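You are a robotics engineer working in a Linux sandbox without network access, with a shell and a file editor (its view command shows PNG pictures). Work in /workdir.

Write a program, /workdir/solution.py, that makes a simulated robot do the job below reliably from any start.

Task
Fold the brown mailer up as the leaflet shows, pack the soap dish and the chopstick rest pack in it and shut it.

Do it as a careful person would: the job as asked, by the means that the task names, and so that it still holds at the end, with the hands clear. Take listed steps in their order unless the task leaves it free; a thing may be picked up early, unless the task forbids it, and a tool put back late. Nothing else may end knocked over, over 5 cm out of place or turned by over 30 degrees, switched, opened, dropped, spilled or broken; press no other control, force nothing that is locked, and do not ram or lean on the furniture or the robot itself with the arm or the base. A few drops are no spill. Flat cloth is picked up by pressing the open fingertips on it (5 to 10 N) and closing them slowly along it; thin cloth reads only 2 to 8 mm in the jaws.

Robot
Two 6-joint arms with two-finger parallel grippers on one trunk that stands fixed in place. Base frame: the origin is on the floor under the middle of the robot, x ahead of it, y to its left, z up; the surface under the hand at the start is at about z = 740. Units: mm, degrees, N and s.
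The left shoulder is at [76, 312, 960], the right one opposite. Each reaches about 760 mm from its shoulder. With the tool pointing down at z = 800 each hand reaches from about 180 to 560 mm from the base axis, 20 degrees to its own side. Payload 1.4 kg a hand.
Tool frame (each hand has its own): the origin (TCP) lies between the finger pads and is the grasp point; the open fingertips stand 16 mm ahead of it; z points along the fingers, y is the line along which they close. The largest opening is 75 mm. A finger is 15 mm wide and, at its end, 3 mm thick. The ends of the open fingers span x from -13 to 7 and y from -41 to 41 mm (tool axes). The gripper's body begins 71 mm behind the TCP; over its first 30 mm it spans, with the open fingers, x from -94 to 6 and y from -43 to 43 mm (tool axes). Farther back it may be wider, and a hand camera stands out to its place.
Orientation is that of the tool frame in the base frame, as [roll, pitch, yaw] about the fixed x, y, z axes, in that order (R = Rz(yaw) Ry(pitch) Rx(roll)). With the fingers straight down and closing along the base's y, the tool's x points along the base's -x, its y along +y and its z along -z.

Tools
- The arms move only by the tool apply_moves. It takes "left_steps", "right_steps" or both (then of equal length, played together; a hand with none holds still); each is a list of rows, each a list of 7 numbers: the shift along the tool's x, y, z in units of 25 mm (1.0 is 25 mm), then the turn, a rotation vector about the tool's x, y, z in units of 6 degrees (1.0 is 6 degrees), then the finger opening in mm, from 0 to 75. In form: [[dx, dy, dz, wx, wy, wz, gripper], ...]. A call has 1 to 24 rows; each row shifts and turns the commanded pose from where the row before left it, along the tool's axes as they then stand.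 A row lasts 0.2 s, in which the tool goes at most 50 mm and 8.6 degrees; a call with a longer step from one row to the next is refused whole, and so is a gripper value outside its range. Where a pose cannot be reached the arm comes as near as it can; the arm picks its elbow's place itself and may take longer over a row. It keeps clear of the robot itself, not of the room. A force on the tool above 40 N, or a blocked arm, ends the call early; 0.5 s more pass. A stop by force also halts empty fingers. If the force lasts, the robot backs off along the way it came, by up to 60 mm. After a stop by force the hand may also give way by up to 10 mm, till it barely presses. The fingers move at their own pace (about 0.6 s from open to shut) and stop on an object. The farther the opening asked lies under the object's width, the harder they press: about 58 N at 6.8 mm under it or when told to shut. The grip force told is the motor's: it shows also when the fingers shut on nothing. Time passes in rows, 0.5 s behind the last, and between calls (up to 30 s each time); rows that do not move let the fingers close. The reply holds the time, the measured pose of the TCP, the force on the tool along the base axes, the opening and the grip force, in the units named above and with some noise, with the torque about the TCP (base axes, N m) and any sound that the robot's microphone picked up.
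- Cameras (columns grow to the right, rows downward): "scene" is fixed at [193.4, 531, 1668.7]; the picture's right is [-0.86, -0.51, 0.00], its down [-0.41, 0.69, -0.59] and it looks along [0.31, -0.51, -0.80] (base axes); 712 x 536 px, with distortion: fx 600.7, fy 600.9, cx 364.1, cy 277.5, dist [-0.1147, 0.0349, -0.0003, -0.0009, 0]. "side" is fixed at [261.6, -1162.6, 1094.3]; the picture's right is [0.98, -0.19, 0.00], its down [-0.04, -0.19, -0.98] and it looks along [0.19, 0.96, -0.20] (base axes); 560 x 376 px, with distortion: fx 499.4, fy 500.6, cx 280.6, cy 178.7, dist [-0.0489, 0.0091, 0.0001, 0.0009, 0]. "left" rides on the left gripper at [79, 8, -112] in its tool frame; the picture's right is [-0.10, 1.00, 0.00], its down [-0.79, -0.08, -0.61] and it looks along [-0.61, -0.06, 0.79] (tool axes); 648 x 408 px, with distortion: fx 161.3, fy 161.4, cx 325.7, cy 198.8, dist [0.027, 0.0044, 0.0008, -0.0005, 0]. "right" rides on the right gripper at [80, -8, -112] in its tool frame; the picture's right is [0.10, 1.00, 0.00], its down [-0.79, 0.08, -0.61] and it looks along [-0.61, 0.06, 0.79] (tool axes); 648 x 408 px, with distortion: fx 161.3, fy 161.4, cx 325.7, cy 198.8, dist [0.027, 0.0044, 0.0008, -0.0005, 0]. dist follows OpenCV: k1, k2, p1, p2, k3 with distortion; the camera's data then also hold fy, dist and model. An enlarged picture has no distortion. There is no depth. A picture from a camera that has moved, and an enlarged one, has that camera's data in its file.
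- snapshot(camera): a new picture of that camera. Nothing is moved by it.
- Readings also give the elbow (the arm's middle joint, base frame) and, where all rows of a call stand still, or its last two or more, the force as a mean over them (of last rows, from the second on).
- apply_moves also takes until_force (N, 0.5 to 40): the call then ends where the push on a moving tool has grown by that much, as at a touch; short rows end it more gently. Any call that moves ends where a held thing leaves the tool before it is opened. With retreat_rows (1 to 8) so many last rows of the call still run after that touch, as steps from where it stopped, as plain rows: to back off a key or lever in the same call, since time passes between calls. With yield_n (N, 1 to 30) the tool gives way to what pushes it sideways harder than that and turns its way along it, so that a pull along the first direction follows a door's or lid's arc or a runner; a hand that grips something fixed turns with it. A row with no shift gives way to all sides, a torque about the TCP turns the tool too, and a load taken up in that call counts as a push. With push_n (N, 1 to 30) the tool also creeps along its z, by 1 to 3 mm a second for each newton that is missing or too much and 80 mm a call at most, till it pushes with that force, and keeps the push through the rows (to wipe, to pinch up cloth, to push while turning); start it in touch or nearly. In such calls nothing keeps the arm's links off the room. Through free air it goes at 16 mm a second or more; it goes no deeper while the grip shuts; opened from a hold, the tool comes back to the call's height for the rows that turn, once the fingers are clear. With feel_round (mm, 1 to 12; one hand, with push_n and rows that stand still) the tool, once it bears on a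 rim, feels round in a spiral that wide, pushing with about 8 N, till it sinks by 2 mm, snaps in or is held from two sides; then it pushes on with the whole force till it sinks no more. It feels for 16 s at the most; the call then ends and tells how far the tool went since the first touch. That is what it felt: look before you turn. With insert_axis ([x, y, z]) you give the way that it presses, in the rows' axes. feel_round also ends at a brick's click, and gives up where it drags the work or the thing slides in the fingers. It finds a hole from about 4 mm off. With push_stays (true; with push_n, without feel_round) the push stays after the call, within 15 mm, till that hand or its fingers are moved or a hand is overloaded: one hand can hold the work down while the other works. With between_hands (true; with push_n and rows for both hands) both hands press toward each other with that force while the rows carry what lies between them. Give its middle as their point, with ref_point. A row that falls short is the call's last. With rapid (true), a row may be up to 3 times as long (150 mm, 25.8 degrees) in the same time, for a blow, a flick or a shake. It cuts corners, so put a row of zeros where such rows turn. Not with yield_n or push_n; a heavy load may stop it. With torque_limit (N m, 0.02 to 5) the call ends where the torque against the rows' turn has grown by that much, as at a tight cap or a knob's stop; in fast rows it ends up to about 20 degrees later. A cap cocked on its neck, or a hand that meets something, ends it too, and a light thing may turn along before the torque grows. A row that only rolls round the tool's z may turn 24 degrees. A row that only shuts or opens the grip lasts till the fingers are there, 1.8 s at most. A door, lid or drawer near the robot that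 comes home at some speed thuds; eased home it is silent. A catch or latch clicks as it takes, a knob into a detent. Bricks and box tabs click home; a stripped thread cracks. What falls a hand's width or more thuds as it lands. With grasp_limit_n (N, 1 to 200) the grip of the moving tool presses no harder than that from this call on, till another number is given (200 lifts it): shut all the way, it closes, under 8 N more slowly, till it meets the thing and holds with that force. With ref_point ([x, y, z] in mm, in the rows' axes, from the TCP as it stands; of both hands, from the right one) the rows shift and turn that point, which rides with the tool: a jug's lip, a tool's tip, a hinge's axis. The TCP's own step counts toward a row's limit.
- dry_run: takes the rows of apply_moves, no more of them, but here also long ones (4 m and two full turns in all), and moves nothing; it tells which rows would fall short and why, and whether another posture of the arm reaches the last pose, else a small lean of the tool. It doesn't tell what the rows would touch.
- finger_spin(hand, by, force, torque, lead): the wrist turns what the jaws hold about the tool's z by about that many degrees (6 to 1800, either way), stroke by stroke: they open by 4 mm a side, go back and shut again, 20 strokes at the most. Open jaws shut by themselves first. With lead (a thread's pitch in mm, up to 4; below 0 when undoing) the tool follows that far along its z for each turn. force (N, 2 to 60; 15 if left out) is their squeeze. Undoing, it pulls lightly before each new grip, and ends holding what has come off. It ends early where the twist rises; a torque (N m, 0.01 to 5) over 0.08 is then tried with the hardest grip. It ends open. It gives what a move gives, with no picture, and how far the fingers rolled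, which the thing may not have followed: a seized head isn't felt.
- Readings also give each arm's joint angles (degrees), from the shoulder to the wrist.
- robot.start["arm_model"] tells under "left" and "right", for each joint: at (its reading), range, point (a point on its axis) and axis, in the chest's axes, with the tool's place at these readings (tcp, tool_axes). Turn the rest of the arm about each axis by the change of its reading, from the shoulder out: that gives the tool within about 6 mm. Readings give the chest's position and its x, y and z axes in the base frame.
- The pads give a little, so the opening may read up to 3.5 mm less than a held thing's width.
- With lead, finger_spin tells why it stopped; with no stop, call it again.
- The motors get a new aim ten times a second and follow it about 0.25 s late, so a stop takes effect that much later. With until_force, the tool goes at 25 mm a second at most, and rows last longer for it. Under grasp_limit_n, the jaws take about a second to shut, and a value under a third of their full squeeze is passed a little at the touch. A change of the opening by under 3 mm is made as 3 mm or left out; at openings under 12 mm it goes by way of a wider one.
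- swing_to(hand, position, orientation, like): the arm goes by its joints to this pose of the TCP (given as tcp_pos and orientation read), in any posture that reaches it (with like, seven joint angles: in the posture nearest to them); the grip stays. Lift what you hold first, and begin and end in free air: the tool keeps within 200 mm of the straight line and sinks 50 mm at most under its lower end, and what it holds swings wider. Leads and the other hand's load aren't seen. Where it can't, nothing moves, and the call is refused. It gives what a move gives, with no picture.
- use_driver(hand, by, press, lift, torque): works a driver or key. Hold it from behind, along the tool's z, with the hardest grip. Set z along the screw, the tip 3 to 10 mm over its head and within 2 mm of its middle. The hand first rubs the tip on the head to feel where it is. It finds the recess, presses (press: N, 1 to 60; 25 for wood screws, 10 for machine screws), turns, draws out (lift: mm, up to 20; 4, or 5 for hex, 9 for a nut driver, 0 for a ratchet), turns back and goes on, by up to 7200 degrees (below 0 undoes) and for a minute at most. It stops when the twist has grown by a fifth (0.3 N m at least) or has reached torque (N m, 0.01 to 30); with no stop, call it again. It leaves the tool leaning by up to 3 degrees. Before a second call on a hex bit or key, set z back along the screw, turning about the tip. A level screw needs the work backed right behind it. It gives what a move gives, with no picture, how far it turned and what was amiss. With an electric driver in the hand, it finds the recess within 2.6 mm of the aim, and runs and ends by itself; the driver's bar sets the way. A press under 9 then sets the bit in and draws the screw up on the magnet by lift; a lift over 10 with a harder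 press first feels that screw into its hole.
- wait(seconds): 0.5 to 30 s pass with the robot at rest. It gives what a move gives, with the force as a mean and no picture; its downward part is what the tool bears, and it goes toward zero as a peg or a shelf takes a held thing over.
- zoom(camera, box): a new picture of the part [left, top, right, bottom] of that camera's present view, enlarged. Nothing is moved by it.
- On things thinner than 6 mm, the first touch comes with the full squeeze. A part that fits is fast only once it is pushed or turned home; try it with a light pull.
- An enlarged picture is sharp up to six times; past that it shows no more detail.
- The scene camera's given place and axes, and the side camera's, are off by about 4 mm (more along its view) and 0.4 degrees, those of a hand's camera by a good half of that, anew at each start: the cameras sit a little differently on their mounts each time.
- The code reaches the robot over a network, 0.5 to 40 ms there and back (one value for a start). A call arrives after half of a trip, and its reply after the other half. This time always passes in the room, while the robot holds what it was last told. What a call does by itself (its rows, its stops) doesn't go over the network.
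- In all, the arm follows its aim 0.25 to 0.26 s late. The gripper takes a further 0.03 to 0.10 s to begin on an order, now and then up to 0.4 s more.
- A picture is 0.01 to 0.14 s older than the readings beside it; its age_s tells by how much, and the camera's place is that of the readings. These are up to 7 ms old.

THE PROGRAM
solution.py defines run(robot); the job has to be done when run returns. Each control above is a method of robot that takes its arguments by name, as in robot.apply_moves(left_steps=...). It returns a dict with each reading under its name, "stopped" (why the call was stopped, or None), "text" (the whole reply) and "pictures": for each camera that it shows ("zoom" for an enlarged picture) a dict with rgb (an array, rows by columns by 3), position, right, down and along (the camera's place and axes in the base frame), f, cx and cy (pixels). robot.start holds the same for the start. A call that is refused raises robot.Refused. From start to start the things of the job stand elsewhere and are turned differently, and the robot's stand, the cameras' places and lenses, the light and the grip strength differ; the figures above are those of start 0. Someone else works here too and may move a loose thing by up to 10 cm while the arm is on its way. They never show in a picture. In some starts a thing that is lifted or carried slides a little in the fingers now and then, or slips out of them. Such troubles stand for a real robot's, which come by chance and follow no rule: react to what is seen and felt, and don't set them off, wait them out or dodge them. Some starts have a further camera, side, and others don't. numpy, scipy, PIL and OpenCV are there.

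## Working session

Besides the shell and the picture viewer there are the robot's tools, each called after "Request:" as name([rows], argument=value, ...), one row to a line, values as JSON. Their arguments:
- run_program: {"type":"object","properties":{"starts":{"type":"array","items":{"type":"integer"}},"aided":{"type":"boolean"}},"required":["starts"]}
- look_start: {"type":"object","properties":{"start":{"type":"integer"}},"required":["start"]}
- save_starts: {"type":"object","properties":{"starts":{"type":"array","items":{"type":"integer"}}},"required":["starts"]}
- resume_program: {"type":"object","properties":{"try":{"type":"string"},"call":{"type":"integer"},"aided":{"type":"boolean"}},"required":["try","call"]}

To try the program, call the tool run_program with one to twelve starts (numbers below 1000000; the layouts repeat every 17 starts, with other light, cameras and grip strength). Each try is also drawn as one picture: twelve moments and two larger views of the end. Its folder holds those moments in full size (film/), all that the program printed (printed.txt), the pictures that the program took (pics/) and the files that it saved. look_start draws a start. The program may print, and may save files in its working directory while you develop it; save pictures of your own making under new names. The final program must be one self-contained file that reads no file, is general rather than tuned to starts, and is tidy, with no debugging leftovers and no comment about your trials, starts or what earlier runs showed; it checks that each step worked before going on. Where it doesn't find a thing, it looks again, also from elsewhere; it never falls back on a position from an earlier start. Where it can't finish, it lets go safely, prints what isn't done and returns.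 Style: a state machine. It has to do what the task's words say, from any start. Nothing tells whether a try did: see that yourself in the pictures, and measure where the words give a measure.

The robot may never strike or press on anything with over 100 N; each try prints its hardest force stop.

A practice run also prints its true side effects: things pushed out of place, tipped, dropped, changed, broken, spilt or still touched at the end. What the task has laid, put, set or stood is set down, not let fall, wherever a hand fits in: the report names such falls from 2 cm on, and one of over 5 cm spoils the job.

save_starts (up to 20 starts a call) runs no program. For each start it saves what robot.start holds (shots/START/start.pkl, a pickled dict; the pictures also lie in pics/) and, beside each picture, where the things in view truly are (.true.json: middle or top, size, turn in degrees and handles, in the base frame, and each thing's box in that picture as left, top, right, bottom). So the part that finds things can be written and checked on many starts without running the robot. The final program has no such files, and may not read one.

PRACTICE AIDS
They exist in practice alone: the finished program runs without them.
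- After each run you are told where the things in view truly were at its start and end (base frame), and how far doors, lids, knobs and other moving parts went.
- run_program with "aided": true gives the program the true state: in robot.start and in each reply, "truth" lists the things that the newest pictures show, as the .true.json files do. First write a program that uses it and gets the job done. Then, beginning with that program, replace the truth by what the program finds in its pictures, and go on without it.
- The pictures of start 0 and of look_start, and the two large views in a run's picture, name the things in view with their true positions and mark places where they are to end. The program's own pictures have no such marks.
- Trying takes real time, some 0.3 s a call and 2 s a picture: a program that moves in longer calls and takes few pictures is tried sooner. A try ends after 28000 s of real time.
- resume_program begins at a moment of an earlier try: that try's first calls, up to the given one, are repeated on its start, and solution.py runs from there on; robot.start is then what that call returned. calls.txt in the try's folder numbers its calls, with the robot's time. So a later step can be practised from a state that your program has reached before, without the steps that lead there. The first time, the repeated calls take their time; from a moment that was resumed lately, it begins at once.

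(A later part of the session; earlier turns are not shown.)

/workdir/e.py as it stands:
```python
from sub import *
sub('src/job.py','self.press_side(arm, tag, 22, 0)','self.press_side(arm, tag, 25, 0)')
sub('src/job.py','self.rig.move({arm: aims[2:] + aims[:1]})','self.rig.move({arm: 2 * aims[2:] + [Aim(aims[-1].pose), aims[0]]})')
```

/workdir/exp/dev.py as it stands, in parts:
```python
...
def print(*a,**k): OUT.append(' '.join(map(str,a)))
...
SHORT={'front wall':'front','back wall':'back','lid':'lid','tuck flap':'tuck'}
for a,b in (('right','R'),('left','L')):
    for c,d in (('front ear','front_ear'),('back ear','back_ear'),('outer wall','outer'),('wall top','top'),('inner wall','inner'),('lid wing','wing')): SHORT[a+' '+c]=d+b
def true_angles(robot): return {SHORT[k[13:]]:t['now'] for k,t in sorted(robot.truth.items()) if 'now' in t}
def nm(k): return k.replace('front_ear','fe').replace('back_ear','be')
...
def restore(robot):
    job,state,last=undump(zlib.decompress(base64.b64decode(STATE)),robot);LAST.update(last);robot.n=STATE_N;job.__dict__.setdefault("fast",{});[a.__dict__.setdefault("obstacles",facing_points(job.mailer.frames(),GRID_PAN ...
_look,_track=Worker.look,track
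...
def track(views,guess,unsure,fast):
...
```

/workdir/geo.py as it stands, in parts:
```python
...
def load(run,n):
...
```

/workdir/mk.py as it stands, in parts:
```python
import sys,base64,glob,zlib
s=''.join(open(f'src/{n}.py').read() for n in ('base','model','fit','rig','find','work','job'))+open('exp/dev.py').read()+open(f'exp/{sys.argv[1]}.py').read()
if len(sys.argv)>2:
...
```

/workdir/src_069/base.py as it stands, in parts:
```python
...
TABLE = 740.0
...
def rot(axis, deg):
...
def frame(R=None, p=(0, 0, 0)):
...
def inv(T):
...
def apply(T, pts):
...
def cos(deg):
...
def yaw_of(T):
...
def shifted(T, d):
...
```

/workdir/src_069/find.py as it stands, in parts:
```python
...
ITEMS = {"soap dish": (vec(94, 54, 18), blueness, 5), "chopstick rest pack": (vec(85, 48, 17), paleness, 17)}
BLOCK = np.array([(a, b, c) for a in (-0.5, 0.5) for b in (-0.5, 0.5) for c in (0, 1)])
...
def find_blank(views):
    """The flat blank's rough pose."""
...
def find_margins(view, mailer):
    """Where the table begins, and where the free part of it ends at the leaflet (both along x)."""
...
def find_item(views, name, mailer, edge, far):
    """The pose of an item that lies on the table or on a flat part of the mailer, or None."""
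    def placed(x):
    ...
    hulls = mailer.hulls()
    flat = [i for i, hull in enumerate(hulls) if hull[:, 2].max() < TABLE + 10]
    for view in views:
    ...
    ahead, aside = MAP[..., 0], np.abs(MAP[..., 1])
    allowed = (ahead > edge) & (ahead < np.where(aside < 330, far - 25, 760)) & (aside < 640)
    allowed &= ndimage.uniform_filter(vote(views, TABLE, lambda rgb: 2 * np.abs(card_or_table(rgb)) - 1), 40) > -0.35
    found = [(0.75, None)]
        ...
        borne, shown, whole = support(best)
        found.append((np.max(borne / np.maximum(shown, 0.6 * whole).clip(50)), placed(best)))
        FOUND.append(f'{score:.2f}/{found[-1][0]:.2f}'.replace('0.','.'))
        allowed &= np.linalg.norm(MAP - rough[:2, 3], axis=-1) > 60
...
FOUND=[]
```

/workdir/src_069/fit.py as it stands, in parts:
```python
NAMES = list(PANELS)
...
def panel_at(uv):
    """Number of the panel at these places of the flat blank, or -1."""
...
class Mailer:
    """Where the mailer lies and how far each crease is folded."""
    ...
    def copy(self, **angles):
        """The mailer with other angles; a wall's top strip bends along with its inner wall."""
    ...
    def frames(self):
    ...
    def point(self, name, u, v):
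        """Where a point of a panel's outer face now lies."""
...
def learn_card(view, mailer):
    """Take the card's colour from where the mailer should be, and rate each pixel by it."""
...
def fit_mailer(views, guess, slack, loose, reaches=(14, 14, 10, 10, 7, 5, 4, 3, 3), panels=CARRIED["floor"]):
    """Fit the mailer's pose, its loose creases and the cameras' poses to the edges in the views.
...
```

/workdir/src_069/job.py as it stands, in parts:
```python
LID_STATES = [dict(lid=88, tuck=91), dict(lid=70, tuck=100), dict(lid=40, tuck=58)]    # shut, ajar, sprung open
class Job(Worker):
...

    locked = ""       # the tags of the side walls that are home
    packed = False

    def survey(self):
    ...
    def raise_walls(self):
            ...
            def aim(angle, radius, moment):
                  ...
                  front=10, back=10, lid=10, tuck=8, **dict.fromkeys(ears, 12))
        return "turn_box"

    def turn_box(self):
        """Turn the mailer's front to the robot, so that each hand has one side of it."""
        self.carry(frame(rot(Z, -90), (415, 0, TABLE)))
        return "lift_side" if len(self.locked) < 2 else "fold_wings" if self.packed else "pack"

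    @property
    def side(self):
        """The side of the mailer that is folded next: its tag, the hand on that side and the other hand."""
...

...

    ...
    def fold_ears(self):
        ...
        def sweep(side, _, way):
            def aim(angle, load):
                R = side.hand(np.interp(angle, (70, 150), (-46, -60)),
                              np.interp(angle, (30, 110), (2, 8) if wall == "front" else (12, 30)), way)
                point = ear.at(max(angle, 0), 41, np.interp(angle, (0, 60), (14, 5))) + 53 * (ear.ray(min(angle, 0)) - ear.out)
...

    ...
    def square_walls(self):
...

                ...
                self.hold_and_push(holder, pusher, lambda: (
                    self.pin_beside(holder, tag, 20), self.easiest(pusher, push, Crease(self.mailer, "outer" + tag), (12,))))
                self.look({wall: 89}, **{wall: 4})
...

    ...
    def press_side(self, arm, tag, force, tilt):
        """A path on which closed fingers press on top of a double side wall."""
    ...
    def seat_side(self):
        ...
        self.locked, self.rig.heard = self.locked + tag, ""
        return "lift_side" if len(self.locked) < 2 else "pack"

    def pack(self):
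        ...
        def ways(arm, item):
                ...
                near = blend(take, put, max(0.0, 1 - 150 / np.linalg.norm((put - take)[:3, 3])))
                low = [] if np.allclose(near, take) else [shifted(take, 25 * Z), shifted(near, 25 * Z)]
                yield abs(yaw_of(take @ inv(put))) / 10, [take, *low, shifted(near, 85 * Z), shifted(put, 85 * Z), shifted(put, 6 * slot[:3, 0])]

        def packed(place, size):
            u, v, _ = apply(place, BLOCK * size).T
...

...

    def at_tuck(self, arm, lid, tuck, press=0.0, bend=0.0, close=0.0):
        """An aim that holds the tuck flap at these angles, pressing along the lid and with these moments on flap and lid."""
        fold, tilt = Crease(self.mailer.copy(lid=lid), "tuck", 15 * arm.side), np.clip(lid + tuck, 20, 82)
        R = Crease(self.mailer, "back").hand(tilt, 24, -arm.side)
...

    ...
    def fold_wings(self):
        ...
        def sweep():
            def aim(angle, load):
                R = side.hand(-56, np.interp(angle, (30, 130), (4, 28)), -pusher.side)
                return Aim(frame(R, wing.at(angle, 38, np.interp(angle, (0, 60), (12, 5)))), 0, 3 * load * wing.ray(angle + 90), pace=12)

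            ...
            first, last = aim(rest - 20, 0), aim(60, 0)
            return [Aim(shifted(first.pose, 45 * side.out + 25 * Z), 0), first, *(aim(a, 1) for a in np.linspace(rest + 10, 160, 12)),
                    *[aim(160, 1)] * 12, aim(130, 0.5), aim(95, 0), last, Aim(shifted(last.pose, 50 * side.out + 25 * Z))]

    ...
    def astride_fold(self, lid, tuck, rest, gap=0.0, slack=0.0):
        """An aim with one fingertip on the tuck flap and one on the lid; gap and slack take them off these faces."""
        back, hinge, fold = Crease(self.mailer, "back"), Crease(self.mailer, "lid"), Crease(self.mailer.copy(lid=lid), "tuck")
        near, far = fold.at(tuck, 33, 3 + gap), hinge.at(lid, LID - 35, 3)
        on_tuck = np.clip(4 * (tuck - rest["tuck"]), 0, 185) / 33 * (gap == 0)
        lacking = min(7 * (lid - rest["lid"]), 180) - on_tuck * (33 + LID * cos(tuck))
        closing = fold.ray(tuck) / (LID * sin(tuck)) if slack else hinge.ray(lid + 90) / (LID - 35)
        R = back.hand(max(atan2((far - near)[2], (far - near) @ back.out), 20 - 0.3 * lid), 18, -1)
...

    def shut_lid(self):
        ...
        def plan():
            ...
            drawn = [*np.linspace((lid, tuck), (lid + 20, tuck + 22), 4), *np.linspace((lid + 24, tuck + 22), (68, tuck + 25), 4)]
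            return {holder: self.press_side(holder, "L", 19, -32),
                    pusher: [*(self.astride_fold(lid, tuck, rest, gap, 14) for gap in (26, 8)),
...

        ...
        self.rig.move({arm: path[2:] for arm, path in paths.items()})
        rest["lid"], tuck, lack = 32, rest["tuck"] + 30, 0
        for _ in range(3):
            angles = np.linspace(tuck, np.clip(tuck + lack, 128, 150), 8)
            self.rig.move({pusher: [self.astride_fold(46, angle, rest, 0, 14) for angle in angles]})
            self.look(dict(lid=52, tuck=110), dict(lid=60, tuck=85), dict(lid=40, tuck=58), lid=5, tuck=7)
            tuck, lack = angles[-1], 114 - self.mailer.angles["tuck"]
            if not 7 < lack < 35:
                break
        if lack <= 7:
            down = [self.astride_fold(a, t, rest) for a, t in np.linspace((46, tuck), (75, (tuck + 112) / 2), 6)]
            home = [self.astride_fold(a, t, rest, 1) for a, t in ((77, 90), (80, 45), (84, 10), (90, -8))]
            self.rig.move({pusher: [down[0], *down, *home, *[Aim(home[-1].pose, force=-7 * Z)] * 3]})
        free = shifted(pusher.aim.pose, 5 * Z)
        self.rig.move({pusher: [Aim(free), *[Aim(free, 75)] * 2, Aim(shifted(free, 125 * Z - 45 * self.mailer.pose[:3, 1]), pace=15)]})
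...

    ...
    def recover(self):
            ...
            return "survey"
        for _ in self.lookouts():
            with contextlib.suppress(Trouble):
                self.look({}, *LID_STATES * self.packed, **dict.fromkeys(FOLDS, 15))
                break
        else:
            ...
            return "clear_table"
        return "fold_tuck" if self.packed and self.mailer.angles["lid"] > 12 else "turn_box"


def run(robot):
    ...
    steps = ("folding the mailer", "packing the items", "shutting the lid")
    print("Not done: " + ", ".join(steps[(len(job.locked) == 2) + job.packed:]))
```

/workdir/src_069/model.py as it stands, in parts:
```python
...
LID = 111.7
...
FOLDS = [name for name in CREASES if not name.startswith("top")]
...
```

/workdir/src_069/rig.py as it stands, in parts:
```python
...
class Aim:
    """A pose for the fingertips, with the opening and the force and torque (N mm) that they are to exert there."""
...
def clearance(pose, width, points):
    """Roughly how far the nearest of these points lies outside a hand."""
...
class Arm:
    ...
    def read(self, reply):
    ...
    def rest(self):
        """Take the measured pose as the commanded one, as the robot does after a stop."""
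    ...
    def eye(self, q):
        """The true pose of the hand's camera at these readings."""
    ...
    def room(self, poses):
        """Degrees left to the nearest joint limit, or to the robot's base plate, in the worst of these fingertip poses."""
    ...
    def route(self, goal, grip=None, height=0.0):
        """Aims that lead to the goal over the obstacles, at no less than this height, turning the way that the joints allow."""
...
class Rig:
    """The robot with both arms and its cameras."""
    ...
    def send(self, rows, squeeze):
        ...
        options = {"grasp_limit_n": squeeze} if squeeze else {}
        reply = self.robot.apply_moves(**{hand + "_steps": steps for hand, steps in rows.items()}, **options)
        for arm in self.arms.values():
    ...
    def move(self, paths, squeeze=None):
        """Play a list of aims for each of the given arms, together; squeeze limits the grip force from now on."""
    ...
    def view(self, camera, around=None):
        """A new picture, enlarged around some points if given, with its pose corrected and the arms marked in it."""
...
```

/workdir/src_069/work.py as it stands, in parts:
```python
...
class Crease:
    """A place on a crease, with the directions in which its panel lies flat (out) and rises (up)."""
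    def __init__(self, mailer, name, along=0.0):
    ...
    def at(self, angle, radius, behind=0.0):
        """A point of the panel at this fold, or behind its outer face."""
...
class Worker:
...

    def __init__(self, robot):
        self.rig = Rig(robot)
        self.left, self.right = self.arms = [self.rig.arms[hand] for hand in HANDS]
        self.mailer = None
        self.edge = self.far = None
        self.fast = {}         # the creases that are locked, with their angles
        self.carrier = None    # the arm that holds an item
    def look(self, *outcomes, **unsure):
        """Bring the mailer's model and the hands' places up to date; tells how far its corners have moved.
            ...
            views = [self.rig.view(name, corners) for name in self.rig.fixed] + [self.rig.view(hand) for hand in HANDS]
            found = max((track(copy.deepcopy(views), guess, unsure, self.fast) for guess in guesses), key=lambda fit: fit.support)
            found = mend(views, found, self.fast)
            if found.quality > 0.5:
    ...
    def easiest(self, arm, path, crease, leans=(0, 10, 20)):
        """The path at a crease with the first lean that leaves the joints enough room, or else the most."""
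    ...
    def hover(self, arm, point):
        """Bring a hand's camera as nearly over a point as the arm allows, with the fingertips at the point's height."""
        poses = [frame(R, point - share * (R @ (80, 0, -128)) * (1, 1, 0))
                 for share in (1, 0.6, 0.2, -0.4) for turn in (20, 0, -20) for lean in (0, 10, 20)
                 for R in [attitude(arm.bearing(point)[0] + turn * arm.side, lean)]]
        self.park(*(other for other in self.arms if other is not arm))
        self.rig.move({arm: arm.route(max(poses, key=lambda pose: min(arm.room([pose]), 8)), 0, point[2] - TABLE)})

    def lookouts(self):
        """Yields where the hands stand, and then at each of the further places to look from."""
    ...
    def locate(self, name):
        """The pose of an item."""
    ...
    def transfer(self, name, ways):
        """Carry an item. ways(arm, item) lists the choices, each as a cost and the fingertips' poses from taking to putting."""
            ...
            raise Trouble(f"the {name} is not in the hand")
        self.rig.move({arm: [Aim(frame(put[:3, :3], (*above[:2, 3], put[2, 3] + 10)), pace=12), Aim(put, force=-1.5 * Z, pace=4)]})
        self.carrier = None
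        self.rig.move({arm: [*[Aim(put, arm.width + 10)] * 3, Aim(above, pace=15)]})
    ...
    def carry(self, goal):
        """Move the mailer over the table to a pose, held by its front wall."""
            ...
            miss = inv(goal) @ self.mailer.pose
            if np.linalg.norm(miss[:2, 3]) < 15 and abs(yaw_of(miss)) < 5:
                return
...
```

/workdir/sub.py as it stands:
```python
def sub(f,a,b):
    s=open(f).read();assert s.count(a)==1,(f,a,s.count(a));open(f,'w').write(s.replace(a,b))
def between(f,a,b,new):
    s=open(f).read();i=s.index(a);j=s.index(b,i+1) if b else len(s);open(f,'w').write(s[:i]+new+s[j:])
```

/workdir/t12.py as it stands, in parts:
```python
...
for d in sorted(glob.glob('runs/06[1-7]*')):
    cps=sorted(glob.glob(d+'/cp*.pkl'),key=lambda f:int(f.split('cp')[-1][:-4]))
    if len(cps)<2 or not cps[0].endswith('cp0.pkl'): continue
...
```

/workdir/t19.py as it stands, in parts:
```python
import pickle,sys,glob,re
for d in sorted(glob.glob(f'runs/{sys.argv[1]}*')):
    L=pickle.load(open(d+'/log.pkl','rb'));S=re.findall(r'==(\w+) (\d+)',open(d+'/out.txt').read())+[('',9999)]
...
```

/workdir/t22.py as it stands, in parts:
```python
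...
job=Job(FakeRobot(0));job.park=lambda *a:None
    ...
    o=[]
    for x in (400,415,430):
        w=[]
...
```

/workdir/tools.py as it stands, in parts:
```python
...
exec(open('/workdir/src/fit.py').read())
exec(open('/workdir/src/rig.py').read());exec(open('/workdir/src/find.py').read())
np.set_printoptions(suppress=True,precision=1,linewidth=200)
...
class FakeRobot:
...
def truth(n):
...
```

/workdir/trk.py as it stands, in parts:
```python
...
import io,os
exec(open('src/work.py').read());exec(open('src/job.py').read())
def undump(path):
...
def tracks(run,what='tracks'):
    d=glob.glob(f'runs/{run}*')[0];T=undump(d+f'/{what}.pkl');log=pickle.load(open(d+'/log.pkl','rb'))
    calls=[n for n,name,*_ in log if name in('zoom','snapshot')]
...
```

View /workdir/pics/m.png

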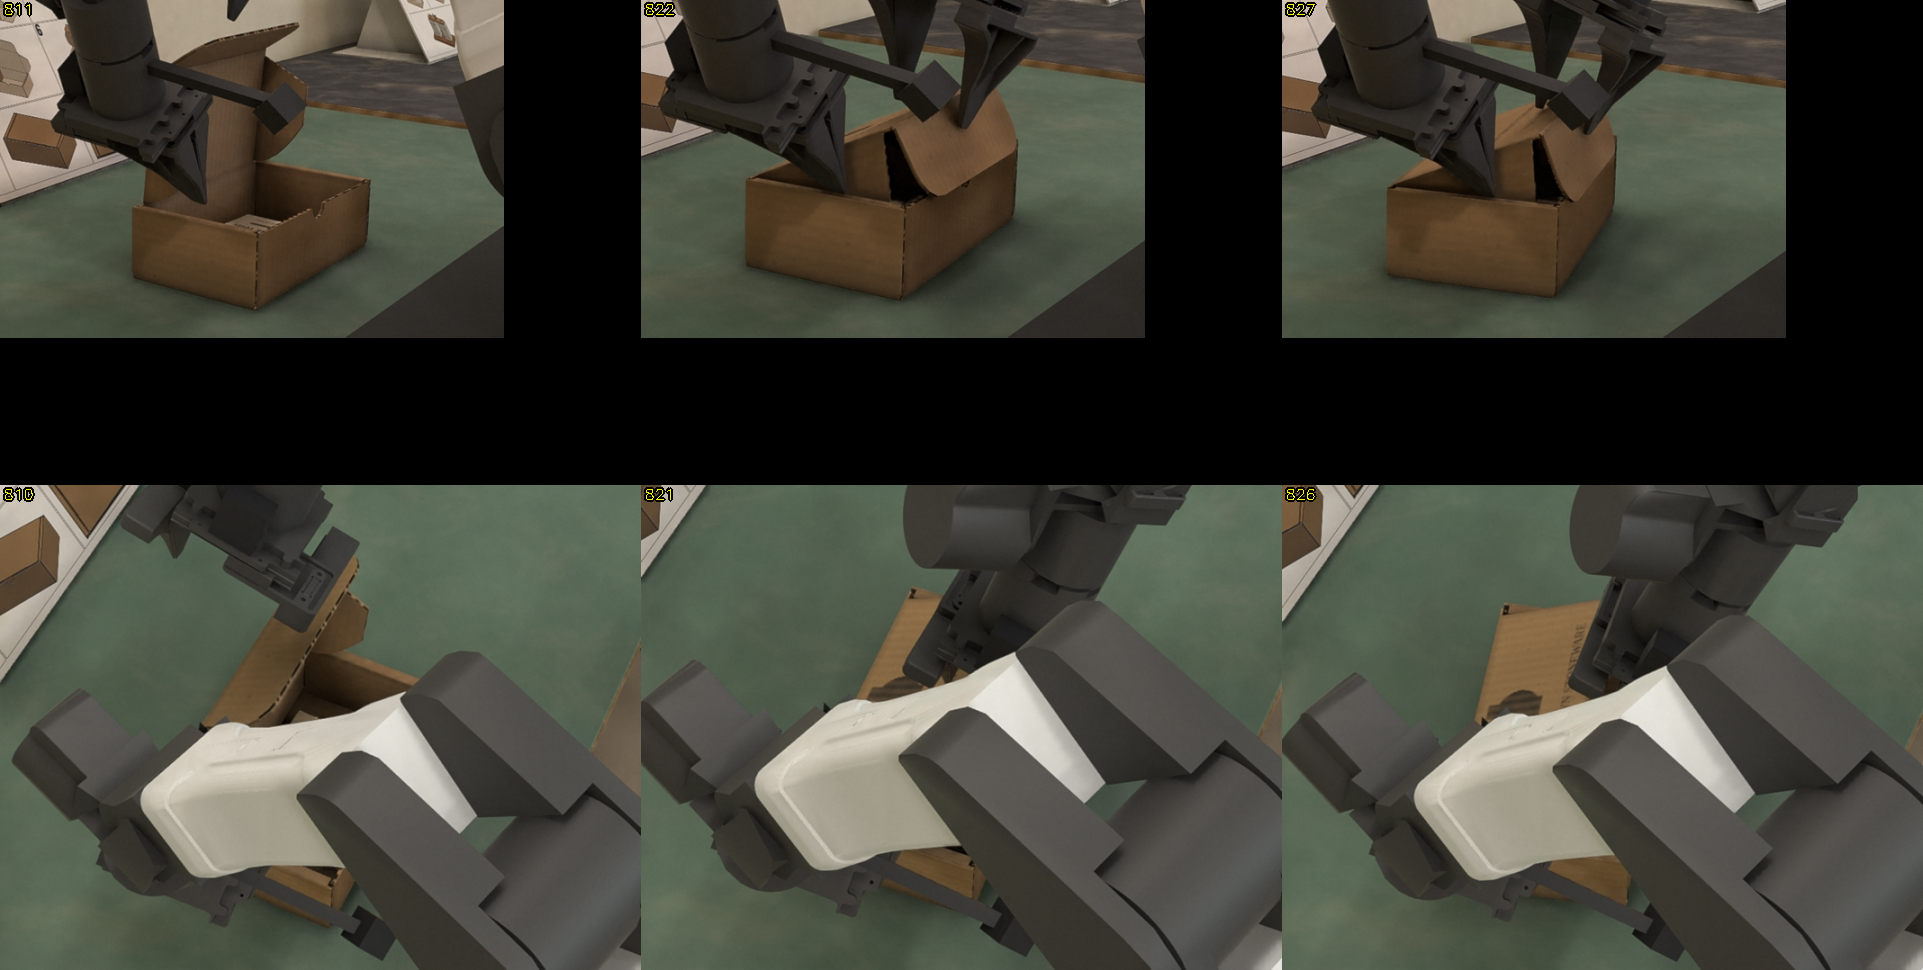

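```bash
cd /workdir && python3 - <<'E'
from sub import *
W,J,F='src/work.py','src/job.py','src/find.py'
sub(W,"""            found = max((track(copy.deepcopy(views), guess, unsure, self.fast) for guess in guesses), key=lambda fit: fit.support)
""","""            trials = [(guess, unsure) for guess in guesses] + [(before.copy(**self.fast), {})] * bool(unsure)
            found = max((track(copy.deepcopy(views), *trial, self.fast) for trial in trials), key=lambda fit: fit.support)
""")
sub(W,"""for turn in (20, 0, -20) for lean in (0, 10, 20)
""","""for turn in (20, 40, 0, -20) for lean in (0, 10, 20)
""")
sub(W,"""        self.rig.move({arm: arm.route(max(poses, key=lambda pose: min(arm.room([pose]), 8)), 0, point[2] - TABLE)})
""","""        best = max(poses, key=lambda pose: min(arm.room([pose]), clearance(pose, 0, arm.obstacles) / 2, 8))
        self.rig.move({arm: arm.route(best, 0, point[2] - TABLE)})
""")
sub(W,"""        self.rig.move({arm: [Aim(frame(put[:3, :3], (*above[:2, 3], put[2, 3] + 10)), pace=12), Aim(put, force=-1.5 * Z, pace=4)]})
""","""        self.rig.move({arm: [Aim(frame(put[:3, :3], (*above[:2, 3], put[2, 3] + 25)), pace=12),
                             *[Aim(shifted(put, 10 * Z), pace=6)] * 2, Aim(put, force=-1.5 * Z, pace=4)]})
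""")
sub(J,"(2, 8) if wall","(-4, 8) if wall")
sub(J,"""self.easiest(pusher, push, Crease(self.mailer, "outer" + tag), (12,))))""","""self.easiest(pusher, push, Crease(self.mailer, "outer" + tag), (12, 5))))""")
sub(J,"np.interp(angle, (30, 130), (4, 28))","np.interp(angle, (30, 130), (8, 28))")
sub(J,"""[Aim(shifted(first.pose, 45 * side.out + 25 * Z), 0), first, *(aim(a, 1) for a in np.linspace(rest + 10, 160, 12)),""","""[Aim(shifted(first.pose, 40 * side.out), 0), first, *(aim(a, 1) for a in np.linspace(rest + 10, 160, 12)),""")
sub(J,"np.clip(lid + tuck, 20, 82)","np.clip(lid + tuck, 20, 79 - lid / 6)")
sub(J,"""shifted(put, 85 * Z), shifted(put, 6 * slot[:3, 0])]""","""shifted(put, 85 * Z), back]""")
sub(J,"""                low = [] if""","""                back = shifted(put, (58 - ITEMS[name][0][0] / 2) * slot[:3, 0])
                low = [] if""")
between(J,"        def packed(place, size):","    def at_tuck",'''        places = {name: inv(self.mailer.pose) @ self.locate(name) for name in ITEMS if name not in self.packed}
        for name in list(places):
            u, v, _ = apply(places[name], BLOCK * ITEMS[name][0]).T
            if np.abs(u).max() < 80 and abs(u.mean()) > 20 and -49 < v.min() and v.max() < 66:
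                self.packed[name] = places.pop(name)
        if not places:
            return "fold_wings"
        name = min(places, key=lambda name: np.linalg.norm(places[name][:2, 3]))
        own, (other,) = places.pop(name), (*places.values(), *self.packed.values())
        beside, inside = other[0, 3], panel_at(other[:2, 3]) == 0
        middle = -math.copysign(np.clip(66 - abs(beside), 33, 44), beside) if inside else math.copysign(33, own[0, 3])
        arm = self.transfer(name, ways)
        self.hover(arm, apply(self.mailer.pose, (88 * arm.side, -15, 120)))
        self.look()
        return "pack"

''')
sub(J,'''    locked = ""       # the tags of the side walls that are home
    packed = False
''','''    def __init__(self, robot):
        super().__init__(robot)
        self.lid_arm = self.front_arm = None
        self.locked = ""    # the tags of the side walls that are home
        self.packed = {}    # the items that were seen well placed in the mailer, with their places in it
''')
sub(J,'''"fold_wings" if self.packed else "pack"''','''"pack"''')
sub(J,'''                self.look({}, *LID_STATES * self.packed, **dict.fromkeys(FOLDS, 15))
''','''                self.look({}, *LID_STATES * full)
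                self.look(**dict.fromkeys(FOLDS, 15))
''')
sub(J,'''        for _ in self.lookouts():
            with''','''        full = len(self.packed) == len(ITEMS)
        for _ in self.lookouts():
            with''')
sub(J,'''if self.packed and self.mailer''','''if full and self.mailer''')
sub(J,'''(len(job.locked) == 2) + job.packed:''','''len(job.locked) // 2 + len(job.packed) // 2:''')
sub(F,'''        found.append((np.max(borne / np.maximum(shown, 0.6 * whole).clip(50)), placed(best)))
''','''        found.append((np.max(borne / np.maximum(shown, 0.6 * whole).clip(50)) + max(score - 0.35, 0), placed(best)))
''')
sub('exp/dev.py','job.__dict__.setdefault("fast",{});','job.packed=job.__dict__.get("packed") or {};job.packed=dict.fromkeys(ITEMS,np.eye(4)) if job.packed is True else job.packed;')
E
python3 t22.py feR sqfR wR wL tuck; cat t4.py | head -30; cat t21.py
```

```text
feR 1(r1/38slab) 6 10 | sqfR 1(r0/10slab) 6 11 | wR 10 5 -4(l0/8far) | wL 10 5(r0/8far) -4(r0/8far) | tuck 12 10 6 | from tools import *
import os
for n in sorted(map(int,os.listdir('shots'))):
    rig=Rig(FakeRobot(n));T=truth(n)
    V=[rig.view(c) for c in ('scene','left','right')]
    m=find_blank(V)
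    for v in V: learn_card(v,m)
    m=fit_mailer(V,m,[15,15,.01,.01,.01,5],{})
    e,f=find_margins(rig.view('scene'),m);b=T["brown mailer"];s=f'{n} q{m.quality:.2f} {b["centre"][0]:.0f},{b["centre"][1]:.0f},{b["yaw"]:.0f} {e:.0f}..{f:.0f}'
    for name in ITEMS:
        FOUND.clear();P=find_item(V,name,m,e,f)
        s+=f' | {np.round(T[name]["centre"][:2]).astype(int)} {T[name]["yaw"]%180:.0f}' if name in T else ' | ?'
        s+=' None' if P is None else f' e{np.linalg.norm(P[:2,3]-T[name]["centre"][:2]):.0f}' if name in T else ' !'
        s+=' '+' '.join(x.split('/')[1] for x in FOUND)
    print(s)
from trk import *
import re
for run in sys.argv[1:]:
    d=glob.glob(f'runs/{run}*')[0];lo=int(re.search(r'==pack (\d+)',open(d+'/out.txt').read())[1]);last={};o=[]
    for n,pre,m,(name,edge),P,t,_ in undump(d+'/finds.pkl'):
        if n<lo or not t: continue
        f=lambda T:np.r_[(inv(m.pose)@T)[:2,3],(yaw_of(inv(m.pose)@T))%180].round().astype(int)
        a=f(frame(rot(Z,t['yaw']),t['centre']));e=None if P is None else f(P)-a
        moved=name not in last or np.abs(a-last[name]).max()>2;last[name]=a
        if moved or e is None or np.abs(e).max()>3: o.append(f'{n}{name[0]}'+(str(a) if moved else '')+(' X' if e is None else f' e{e}' if np.abs(e).max()>2 else ''))
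    print(run,re.sub(r'\[ ','[',re.sub(' +',' ',' | '.join(o))))
```

```bash
cd /workdir && python3 - <<'E'
from sub import *
W,J,F='src/work.py','src/job.py','src/find.py'
between(J,"    def turn_box(self):","    @property\n    def side(self)",'''    def place_box(self):
        """Bring the mailer within easy reach, with its front to the robot, so that each hand has one side of it."""
        self.carry(frame(rot(Z, -90), (416 if len(self.locked) < 2 else 408, 0, TABLE)))
        return "lift_side" if len(self.locked) < 2 else "pack" if len(self.packed) < len(ITEMS) else "fold_wings"

''')
s=open(J).read().replace('"turn_box"','"place_box"');open(J,'w').write(s)
sub(J,'''        return "lift_side" if len(self.locked) < 2 else "pack"\n''','''        return "place_box"\n''')
sub(J,'''        if not places:
            return "fold_wings"''','''        if not places:
            return "place_box"''')
sub(W,"< 15 and abs(yaw_of(miss)) < 5","< 13 and abs(yaw_of(miss)) < 5")
sub('t22.py','(400,415,430)','(395,408,421)')
E
python3 t22.py wR wL tuck shut; python3 t4.py | cut -d'|' -f2- | sed 's/\[[^]]*\]//g' | tr '\n' ';'
```

```text
wR 11 7 3(l0/8far) | wL 11 7 2(r0/8far) | tuck 11 12 9 | shut 14 12 8 |   114 e5 1.38 .00 |  56 e2 1.18 .01;  99 e1 1.40 .00 |  108 e1 1.37;  82 e3 1.38 .00 |  21 e4 1.41 .62 .37;  46 e7 1.44 .00 |  145 e7 1.45 .61 .82;  30 e5 1.37 .00 .00 |  148 e3 1.43 .00 .00;  60 e7 1.00 .92 .00 |  67 e6 1.10 .47 .33;  177 e3 1.36 |  81 e3 1.34;  174 e8 1.34 |  27 e6 1.29 .42 .43;  90 e2 1.40 |  16 e4 1.45 .32 .33;  165 e1 1.37 .01 .00 |  120 e3 1.21 .57 .35;  15 e8 1.26 |  12 e7 1.35 .38 .38;  105 e2 1.45 .00 |  5 e2 1.22 .44 .38;  112 e3 1.35 |  134 e2 1.32 .09 .30;  161 e4 1.34 .00 |  16 e5 1.26 .37 .36;  121 e6 1.35 |  160 e2 1.20 .43 .32;  18 e4 1.42 |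  71 e4 1.42 .39 .44;  156 e5 1.23 |  163 e5 1.30;
```

```bash
cd /workdir && cat > t23.py <<'E'
from tools import *
import tools
for n,name in ((3,'chopstick rest pack'),(5,'soap dish')):
    rig=Rig(FakeRobot(n));T=truth(n)
    V=[rig.view(c) for c in ('scene','left','right')]
    m=find_blank(V)
    for v in V: learn_card(v,m)
    m=fit_mailer(V,m,[15,15,.01,.01,.01,5],{})
    e,f=find_margins(rig.view('scene'),m)
    g=find_item.__globals__;b=g['best_place']
    def bp(*a):
        r=b(*a);print(round(r[0],2),r[1][:2,3]);return r
    g['best_place']=bp
    FOUND.clear();P=find_item(V,name,m,e,f);print(FOUND,T[name]['centre'],e,f);g['best_place']=b
E
python3 t23.py
```

```text
0.81 [ 272. -176.]
0.4 [ 356. -616.]
0.34 [644. -48.]
['.81/1.45', '.40/.61', '.34/.82'] [265.0, -170.0, 748.0] 204.0 672.0
0.45 [580. 248.]
0.24 [612. 300.]
0.22 [648. 352.]
['.45/1.00', '.24/.92', '.22/.00'] [577.0, 251.0, 749.0] 296.0 720.0
```

```bash
cd /workdir && sed -i 's/far - 25, 760/far - 45, 760/' src/find.py && cat > t24.py <<'E'
"""finger A against the tuck: t24.py run"""
from trk import *
d=glob.glob(f'runs/{sys.argv[1]}*')[0];job=undump(max(glob.glob(d+'/cp*.pkl'),key=lambda f:int(f.split('cp')[-1][:-4])))[0]
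T={};last=''
L=pickle.load(open(d+'/log.pkl','rb'))
for i,(n,name,kw,r) in enumerate(L):
    if name=='apply_moves':
        for a in job.arms:a.read(r)
    for t in r.get('truth') or []: T[t['name']]=t
    if name=='zoom' and (i+1==len(L) or L[i+1][1]!='zoom') and 'brown mailer' in T:
        A={SHORT[k[13:]]:t['now'] for k,t in T.items() if 'now' in t};b=T['brown mailer']
        m=Mailer(frame(rot(Z,b['yaw']),(*b['centre'][:2],TABLE)),A);a=job.right
        tips=sorted((apply(a.tip,(0,s*a.width/2,0)) for s in(1,-1)),key=lambda p:apply(inv(m.pose),p)[1])
        F=m.frames();pa=apply(inv(F[NAMES.index('tuck')]),tips[0]);pb=apply(inv(F[NAMES.index('lid')]),tips[1]);e=apply(inv(m.pose),m.point('tuck',0,283.5))
        s=f"{A['back']:.0f}/{A['lid']:.0f}/{A['tuck']:.0f} A r{pa[1]-229.3:.0f} g{-pa[2]:.0f} B g{-pb[2]:.0f} edge{e[1]:.0f},{e[2]:.0f} x{b['centre'][0]:.0f}"
        if s!=last:print(n,s)
        last=s
E
TRACE=shut_lid:3 STEPS=1 python3 mk.py all 069_start14 808
```

```text
(no output)
```

Request:
resume_program(try="069_start14", call=808, aided=true)

```text
start 14: the program ran to its end; ended at 937 s after 1 calls; force stops 0; side effects: none; picture: runs/070_start14/film.png
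truly, at the start (base frame, mm): brown mailer middle [383.0, 3.0, 741.0], turned -116.0 degrees; soap dish middle [619.0, 224.0, 749.0], turned -59.0 degrees; brown mailer inside top [387.0, 1.0, 743.0], turned -116.0 degrees; chopstick rest pack middle [557.0, -310.0, 748.0], turned -20.0 degrees; brown mailer left front ear middle [358.0, 149.0, 741.0], turned to -0.0 degrees (shut 90.0, open 0.0); brown mailer right inner wall middle [298.0, -172.0, 741.0], turned to 0.0 degrees (shut 90.0, open 0.0); brown mailer left inner wall middle [468.0, 178.0, 741.0], turned to 0.0 degrees (shut 90.0, open 0.0); brown mailer right wall top middle [312.0, -143.0, 741.0], turned to 0.0 degrees (shut 90.0, open 0.0); brown mailer left wall top middle [454.0, 148.0, 741.0], turned to 0.0 degrees (shut 90.0, open 0.0); brown mailer left outer wall middle [439.0, 118.0, 741.0], turned to -0.0 degrees (shut 90.0, open 0.0); brown mailer right back ear middle [408.0, -143.0, 741.0], turned to 0.0 degrees (shut 90.0, open 0.0); brown mailer right outer wall middle [327.0, -113.0, 741.0], turned to -0.0 degrees (shut 90.0, open 0.0)
truly, at the end (base frame, mm): brown mailer middle [419.0, -8.0, 741.0], turned -90.0 degrees; soap dish middle [419.0, 24.0, 752.0], turned -2.0 degrees; brown mailer inside top [423.0, -8.0, 743.0], turned -90.0 degrees; chopstick rest pack middle [421.0, -42.0, 751.0], turned -2.0 degrees; brown mailer left wall top middle [418.0, 88.0, 801.0], turned to 93.2 degrees (shut 90.0, open 0.0); brown mailer left lid wing middle [448.0, 77.0, 856.0], turned to 96.1 degrees (shut 90.0, open 0.0); brown mailer tuck flap middle [443.0, -7.0, 927.0], turned to 51.8 degrees (shut 90.0, open 0.0); brown mailer left outer wall middle [418.0, 91.0, 772.0], turned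 to 89.6 degrees (shut 90.0, open 0.0); brown mailer left inner wall middle [418.0, 84.0, 772.0], turned to 86.1 degrees (shut 90.0, open 0.0); brown mailer left front ear middle [386.0, 87.0, 770.0], turned to 89.5 degrees (shut 90.0, open 0.0); brown mailer left back ear middle [450.0, 88.0, 770.0], turned to 89.5 degrees (shut 90.0, open 0.0); brown mailer lid middle [470.0, -7.0, 857.0], turned to 3.9 degrees (shut 90.0, open 0.0); brown mailer front wall middle [361.0, -8.0, 771.0], turned to 89.6 degrees (shut 90.0, open 0.0); brown mailer right lid wing middle [448.0, -92.0, 856.0], turned to 96.3 degrees (shut 90.0, open 0.0); brown mailer back wall middle [476.0, -7.0, 772.0], turned to 91.2 degrees (shut 90.0, open 0.0); brown mailer right wall top middle [419.0, -103.0, 801.0], turned to 92.6 degrees (shut 90.0, open 0.0)
truly, parts that move: brown mailer left front ear turns from 90 (shut) to 0 (open) degrees: -0 at the start, -71.6 to 172 on the way, 89.5 at the end; brown mailer right inner wall turns from 90 (shut) to 0 (open) degrees: 0 at the start, 0 to 105.7 on the way, 86.7 at the end; brown mailer left inner wall turns from 90 (shut) to 0 (open) degrees: 0 at the start, 0 to 111.1 on the way, 86.1 at the end; brown mailer right wall top turns from 90 (shut) to 0 (open) degrees: 0 at the start, -0.4 to 98.1 on the way, 92.6 at the end; brown mailer left wall top turns from 90 (shut) to 0 (open) degrees: 0 at the start, -0.5 to 98.2 on the way, 93.2 at the end; brown mailer left outer wall turns from 90 (shut) to 0 (open) degrees: -0 at the start, -0 to 90.7 on the way, 89.6 at the end; brown mailer right back ear turns from 90 (shut) to 0 (open) degrees: 0 at the start, -57.6 to 161.2 on the way, 89.5 at the end; brown mailer right outer wall turns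 from 90 (shut) to 0 (open) degrees: -0 at the start, -0 to 90.7 on the way, 89.6 at the end
real 2 EXC AttributeError("'Arm' object has no attribute 'limits'") [('play', 1900), ('shut_lid', 1750), ('
```

```bash
cd /workdir && python3 t24.py 070
```

```text
(no output)
```

```bash
cd /workdir && python3 - <<'E'
from sub import *
sub('exp/dev.py','robot.n=STATE_N;','robot.n=STATE_N;[a.__dict__.setdefault("limits",a.kin.range) for a in job.arms];state={"turn_box":"place_box"}.get(state,state);')
E
TRACE=shut_lid:3 STEPS=1 python3 mk.py all 069_start14 808
```

```text
(no output)
```

Request:
resume_program(try="069_start14", call=808, aided=true)

```text
start 14: the program ran to its end; ended at 988 s after 123 calls; force stops 0; side effects: none; picture: runs/071_start14/film.png
truly, at the start (base frame, mm): brown mailer middle [383.0, 3.0, 741.0], turned -116.0 degrees; soap dish middle [619.0, 224.0, 749.0], turned -59.0 degrees; brown mailer inside top [387.0, 1.0, 743.0], turned -116.0 degrees; chopstick rest pack middle [557.0, -310.0, 748.0], turned -20.0 degrees; brown mailer left front ear middle [358.0, 149.0, 741.0], turned to -0.0 degrees (shut 90.0, open 0.0); brown mailer right inner wall middle [298.0, -172.0, 741.0], turned to 0.0 degrees (shut 90.0, open 0.0); brown mailer left inner wall middle [468.0, 178.0, 741.0], turned to 0.0 degrees (shut 90.0, open 0.0); brown mailer right wall top middle [312.0, -143.0, 741.0], turned to 0.0 degrees (shut 90.0, open 0.0); brown mailer left wall top middle [454.0, 148.0, 741.0], turned to 0.0 degrees (shut 90.0, open 0.0); brown mailer left outer wall middle [439.0, 118.0, 741.0], turned to -0.0 degrees (shut 90.0, open 0.0); brown mailer right back ear middle [408.0, -143.0, 741.0], turned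 to 0.0 degrees (shut 90.0, open 0.0); brown mailer right outer wall middle [327.0, -113.0, 741.0], turned to -0.0 degrees (shut 90.0, open 0.0)
truly, at the end (base frame, mm): brown mailer middle [467.0, 5.0, 741.0], turned -65.0 degrees; soap dish middle [449.0, 29.0, 752.0], turned 21.0 degrees; brown mailer inside top [470.0, 7.0, 743.0], turned -65.0 degrees; chopstick rest pack middle [475.0, -32.0, 751.0], turned 20.0 degrees; brown mailer left lid wing middle [435.0, 84.0, 833.0], turned to 96.1 degrees (shut 90.0, open 0.0); brown mailer left wall top middle [426.0, 91.0, 801.0], turned to 93.7 degrees (shut 90.0, open 0.0); brown mailer left outer wall middle [425.0, 94.0, 772.0], turned to 89.6 degrees (shut 90.0, open 0.0); brown mailer left inner wall middle [428.0, 88.0, 772.0], turned to 85.6 degrees (shut 90.0, open 0.0); brown mailer tuck flap middle [433.0, -11.0, 887.0], turned to 58.7 degrees (shut 90.0, open 0.0); brown mailer lid middle [488.0, 15.0, 846.0], turned to 38.0 degrees (shut 90.0, open 0.0); brown mailer front wall middle [415.0, -19.0, 771.0], turned to 90.0 degrees (shut 90.0, open 0.0); brown mailer back wall middle [519.0, 30.0, 772.0], turned to 89.9 degrees (shut 90.0, open 0.0); brown mailer right lid wing middle [508.0, -69.0, 833.0], turned to 96.1 degrees (shut 90.0, open 0.0); brown mailer right wall top middle [507.0, -81.0, 801.0], turned to 92.5 degrees (shut 90.0, open 0.0); brown mailer right inner wall middle [506.0, -77.0, 772.0], turned to 86.8 degrees (shut 90.0, open 0.0); brown mailer right front ear middle [478.0, -94.0, 770.0], turned to 89.5 degrees (shut 90.0, open 0.0)
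truly, parts that move: brown mailer left front ear turns from 90 (shut) to 0 (open) degrees: -0 at the start, -0 to -0 on the way, -0 at the end; brown mailer right inner wall turns from 90 (shut) to 0 (open) degrees: 0 at the start, 0 to 86.8 on the way, 86.8 at the end; brown mailer left inner wall turns from 90 (shut) to 0 (open) degrees: 0 at the start, 0 to 86.1 on the way, 85.6 at the end; brown mailer right wall top turns from 90 (shut) to 0 (open) degrees: 0 at the start, 0 to 92.6 on the way, 92.5 at the end; brown mailer left wall top turns from 90 (shut) to 0 (open) degrees: 0 at the start, 0 to 94.8 on the way, 93.7 at the end; brown mailer left outer wall turns from 90 (shut) to 0 (open) degrees: -0 at the start, -0 to 90.4 on the way, 89.6 at the end; brown mailer right back ear turns from 90 (shut) to 0 (open) degrees: 0 at the start, 0 to 89.5 on the way, 89.5 at the end; brown mailer right outer wall turns from 90 (shut) to 0 (open) degrees: -0 at the start, -0 to 89.6 on the way, 89.5 at the end
real 116 ==fold_tuck 931
```

```bash
cd /workdir && python3 t24.py 071
```

```text
Traceback (most recent call last):
  File "/workdir/t24.py", line 11, in <module>
    A={SHORT[k[13:]]:t['now'] for k,t in T.items() if 'now' in t};b=T['brown mailer']
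       ^^^^^
NameError: name 'SHORT' is not defined
```

```bash
cd /workdir && python3 - <<'E'
from sub import *
s=open('exp/dev.py').read();blk=s[s.index("SHORT={"):s.index("def true_angles")]
sub('t24.py',"T={};last=''",blk+"T={};last=''")
E
python3 t24.py 071 | head -26
```

```text
Traceback (most recent call last):
  File "/workdir/t24.py", line 8, in <module>
    L=pickle.load(open(d+'/log.pkl','rb'))
                  ~~~~^^^^^^^^^^^^^^^^^^^
FileNotFoundError: [Errno 2] No such file or directory: 'wing/log.pkl'
```

```bash
cd /workdir && sed -i 's/for c,d in/for c,e in/; s/=d+b/=e+b/' t24.py && python3 t24.py 071 | head -26
```

```text
811 91/4/52 A r35 g28 B g62 edge2,204 x419
816 91/4/52 A r30 g12 B g57 edge2,204 x419
819 91/4/52 A r31 g8 B g53 edge2,204 x419
825 91/7/53 A r29 g5 B g54 edge-7,199 x419
828 91/14/57 A r26 g5 B g55 edge-24,187 x419
831 91/19/62 A r25 g5 B g54 edge-35,175 x419
834 91/25/68 A r24 g4 B g49 edge-47,159 x419
837 91/31/71 A r23 g4 B g46 edge-56,145 x419
840 91/38/71 A r23 g4 B g41 edge-66,131 x419
843 91/46/71 A r22 g3 B g35 edge-74,114 x419
846 91/52/71 A r22 g3 B g28 edge-79,98 x419
849 91/59/70 A r21 g2 B g20 edge-83,83 x419
852 91/68/70 A r20 g3 B g17 edge-85,61 x419
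855 91/74/70 A r21 g3 B g17 edge-84,45 x419
858 91/67/69 A r20 g2 B g18 edge-85,65 x419
861 91/58/69 A r21 g2 B g22 edge-83,88 x419
864 90/58/77 A r20 g1 B g17 edge-76,83 x419
867 90/61/86 A r19 g1 B g14 edge-71,71 x420
872 89/65/88 A r18 g1 B g13 edge-68,64 x426
877 88/65/95 A r19 g0 B g10 edge-62,63 x433
880 88/65/95 A r21 g0 B g8 edge-62,63 x441
885 88/65/96 A r23 g1 B g3 edge-61,62 x449
890 88/66/101 A r23 g1 B g3 edge-56,60 x462
893 88/66/101 A r23 g1 B g3 edge-56,59 x467
906 88/61/97 A r22 g2 B g5 edge-60,70 x467
909 90/60/79 A r28 g3 B g32 edge-76,79 x467
```

```bash
cd /workdir && python3 - <<'E'
from sub import *
J='src/job.py'
sub(J,'''        near, far = fold.at(tuck, 33, 3 + gap), hinge.at(lid, LID - 35, 3)
        on_tuck = np.clip(4 * (tuck - rest["tuck"]), 0, 185) / 33 * (gap == 0)
        lacking = min(7 * (lid - rest["lid"]), 180) - on_tuck * (33 + LID * cos(tuck))
''','''        radius = np.interp(lid, (5, 46), (44, 36))
        near, far = fold.at(tuck, radius, 3 + gap), hinge.at(lid, LID - 35, 3)
        on_tuck = np.clip(4 * (tuck - rest["tuck"]), 0, 195) / radius * (gap == 0)
        lacking = min(7 * (lid - rest["lid"]), 180) - on_tuck * (radius + LID * cos(tuck))
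''')
sub(J,'self.press_side(holder, "L", 19, -32)','self.press_side(holder, "L", 22, -32)')
between(J,'        rest["lid"], tuck, lack = 32','        free = shifted(pusher.aim.pose','''        rest["lid"], tuck, lack = 32, rest["tuck"] + 30, 0
        for _ in range(3):
            angles = np.linspace(tuck, np.clip(tuck + lack, 122, 150), 8)
            self.rig.move({pusher: [self.astride_fold(46, angle, rest, 0, 14) for angle in angles]})
            moved = self.look(dict(lid=52, tuck=110), dict(lid=60, tuck=85), dict(lid=40, tuck=58), lid=5, tuck=7)
            tuck, lack = angles[-1], 114 - self.mailer.angles["tuck"]
            if moved > 20 or not 7 < lack < 25:
                break
        if lack <= 7:
            down = [self.astride_fold(a, t, rest) for a, t in np.linspace((46, tuck), (72, (tuck + 112) / 2), 6)]
            home = [self.astride_fold(a, t, rest, 1) for a, t in ((72, 88), (75, 50), (82, 15), (90, -8))]
            self.rig.move({pusher: [down[0], *down, *home, *[Aim(home[-1].pose, force=-7 * Z)] * 3]})
''')
E
TRACE=shut_lid:3 STEPS=1 python3 mk.py all 069_start14 808
```

```text
(no output)
```

Request:
resume_program(try="069_start14", call=808, aided=true)

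```text
start 14: the program ran to its end; ended at 983 s after 121 calls; force stops 0; side effects: none; picture: runs/072_start14/film.png
truly, at the start (base frame, mm): brown mailer middle [383.0, 3.0, 741.0], turned -116.0 degrees; soap dish middle [619.0, 224.0, 749.0], turned -59.0 degrees; brown mailer inside top [387.0, 1.0, 743.0], turned -116.0 degrees; chopstick rest pack middle [557.0, -310.0, 748.0], turned -20.0 degrees; brown mailer left front ear middle [358.0, 149.0, 741.0], turned to -0.0 degrees (shut 90.0, open 0.0); brown mailer right inner wall middle [298.0, -172.0, 741.0], turned to 0.0 degrees (shut 90.0, open 0.0); brown mailer left inner wall middle [468.0, 178.0, 741.0], turned to 0.0 degrees (shut 90.0, open 0.0); brown mailer right wall top middle [312.0, -143.0, 741.0], turned to 0.0 degrees (shut 90.0, open 0.0); brown mailer left wall top middle [454.0, 148.0, 741.0], turned to 0.0 degrees (shut 90.0, open 0.0); brown mailer left outer wall middle [439.0, 118.0, 741.0], turned to -0.0 degrees (shut 90.0, open 0.0); brown mailer right back ear middle [408.0, -143.0, 741.0], turned to 0.0 degrees (shut 90.0, open 0.0); brown mailer right outer wall middle [327.0, -113.0, 741.0], turned to -0.0 degrees (shut 90.0, open 0.0)
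truly, at the end (base frame, mm): brown mailer middle [419.0, -8.0, 741.0], turned -90.0 degrees; brown mailer inside top [423.0, -8.0, 743.0], turned -90.0 degrees; chopstick rest pack middle [421.0, -42.0, 751.0], turned -2.0 degrees; brown mailer left wall top middle [418.0, 87.0, 801.0], turned to 93.3 degrees (shut 90.0, open 0.0); brown mailer left lid wing middle [419.0, 77.0, 777.0], turned to 96.1 degrees (shut 90.0, open 0.0); brown mailer left outer wall middle [418.0, 91.0, 772.0], turned to 89.6 degrees (shut 90.0, open 0.0); brown mailer left inner wall middle [418.0, 83.0, 772.0], turned to 86.0 degrees (shut 90.0, open 0.0); brown mailer lid middle [419.0, -8.0, 799.0], turned to 91.1 degrees (shut 90.0, open 0.0); brown mailer tuck flap middle [364.0, -8.0, 770.0], turned to 88.4 degrees (shut 90.0, open 0.0); brown mailer front wall middle [361.0, -8.0, 771.0], turned to 89.3 degrees (shut 90.0, open 0.0); brown mailer back wall middle [476.0, -8.0, 772.0], turned to 91.1 degrees (shut 90.0, open 0.0); brown mailer right wall top middle [420.0, -103.0, 801.0], turned to 92.6 degrees (shut 90.0, open 0.0); brown mailer right lid wing middle [420.0, -93.0, 777.0], turned to 96.3 degrees (shut 90.0, open 0.0); brown mailer right inner wall middle [420.0, -99.0, 772.0], turned to 86.8 degrees (shut 90.0, open 0.0); brown mailer right outer wall middle [420.0, -107.0, 772.0], turned to 89.6 degrees (shut 90.0, open 0.0); leaflet middle [802.0, -76.0, 873.0], turned -88.0 degrees
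truly, parts that move: brown mailer left front ear turns from 90 (shut) to 0 (open) degrees: -0 at the start, -0 to 89.6 on the way, 89.6 at the end; brown mailer right inner wall turns from 90 (shut) to 0 (open) degrees: 0 at the start, 0 to 86.8 on the way, 86.8 at the end; brown mailer left inner wall turns from 90 (shut) to 0 (open) degrees: 0 at the start, 0 to 86.1 on the way, 86 at the end; brown mailer right wall top turns from 90 (shut) to 0 (open) degrees: 0 at the start, 0 to 92.6 on the way, 92.6 at the end; brown mailer left wall top turns from 90 (shut) to 0 (open) degrees: 0 at the start, 0 to 93.5 on the way, 93.3 at the end; brown mailer left outer wall turns from 90 (shut) to 0 (open) degrees: -0 at the start, -0 to 90.5 on the way, 89.6 at the end; brown mailer right back ear turns from 90 (shut) to 0 (open) degrees: 0 at the start, 0 to 0 on the way, 0 at the end; brown mailer right outer wall turns from 90 (shut) to 0 (open) degrees: -0 at the start, -0 to 89.6 on the way, 89.6 at the end
real 94 ==fold_tuck 929
```

```bash
cd /workdir && python3 t24.py 072 | awk 'NR%3==0||NR>12' | head -30
```

```text
819 91/4/52 A r42 g8 B g44 edge2,204 x419
831 91/18/67 A r35 g6 B g44 edge-34,173 x419
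840 91/36/78 A r33 g4 B g34 edge-61,130 x419
849 91/55/78 A r31 g2 B g15 edge-76,87 x419
852 91/63/78 A r33 g3 B g11 edge-79,68 x419
855 91/70/78 A r33 g3 B g12 edge-79,52 x419
858 91/61/78 A r33 g2 B g12 edge-78,72 x419
861 91/52/78 A r33 g2 B g15 edge-75,93 x419
864 91/50/87 A r33 g1 B g13 edge-68,91 x419
867 90/53/100 A r31 g0 B g11 edge-58,81 x419
872 90/54/109 A r32 g-1 B g11 edge-50,76 x419
877 90/54/122 A r31 g-1 B g4 edge-38,73 x419
880 90/60/122 A r33 g0 B g3 edge-38,62 x419
883 90/66/123 A r35 g0 B g3 edge-38,54 x419
886 90/72/124 A r37 g1 B g2 edge-35,43 x419
889 91/58/114 A r51 g3 B g1 edge-47,65 x419
892 91/63/104 A r41 g14 B g2 edge-57,58 x419
895 91/78/100 A r7 g23 B g3 edge-56,29 x419
898 91/89/90 A r-9 g23 B g3 edge-56,7 x419
901 91/91/88 A r-10 g23 B g2 edge-56,3 x419
904 91/91/88 A r-18 g29 B g8 edge-56,3 x419
907 91/91/88 A r-35 g36 B g25 edge-56,3 x419
910 91/91/88 A r-77 g53 B g68 edge-56,3 x419
913 91/91/88 A r-118 g67 B g109 edge-56,3 x419
916 91/91/88 A r-145 g77 B g137 edge-56,3 x419
919 91/91/88 A r-145 g77 B g136 edge-56,3 x419
```

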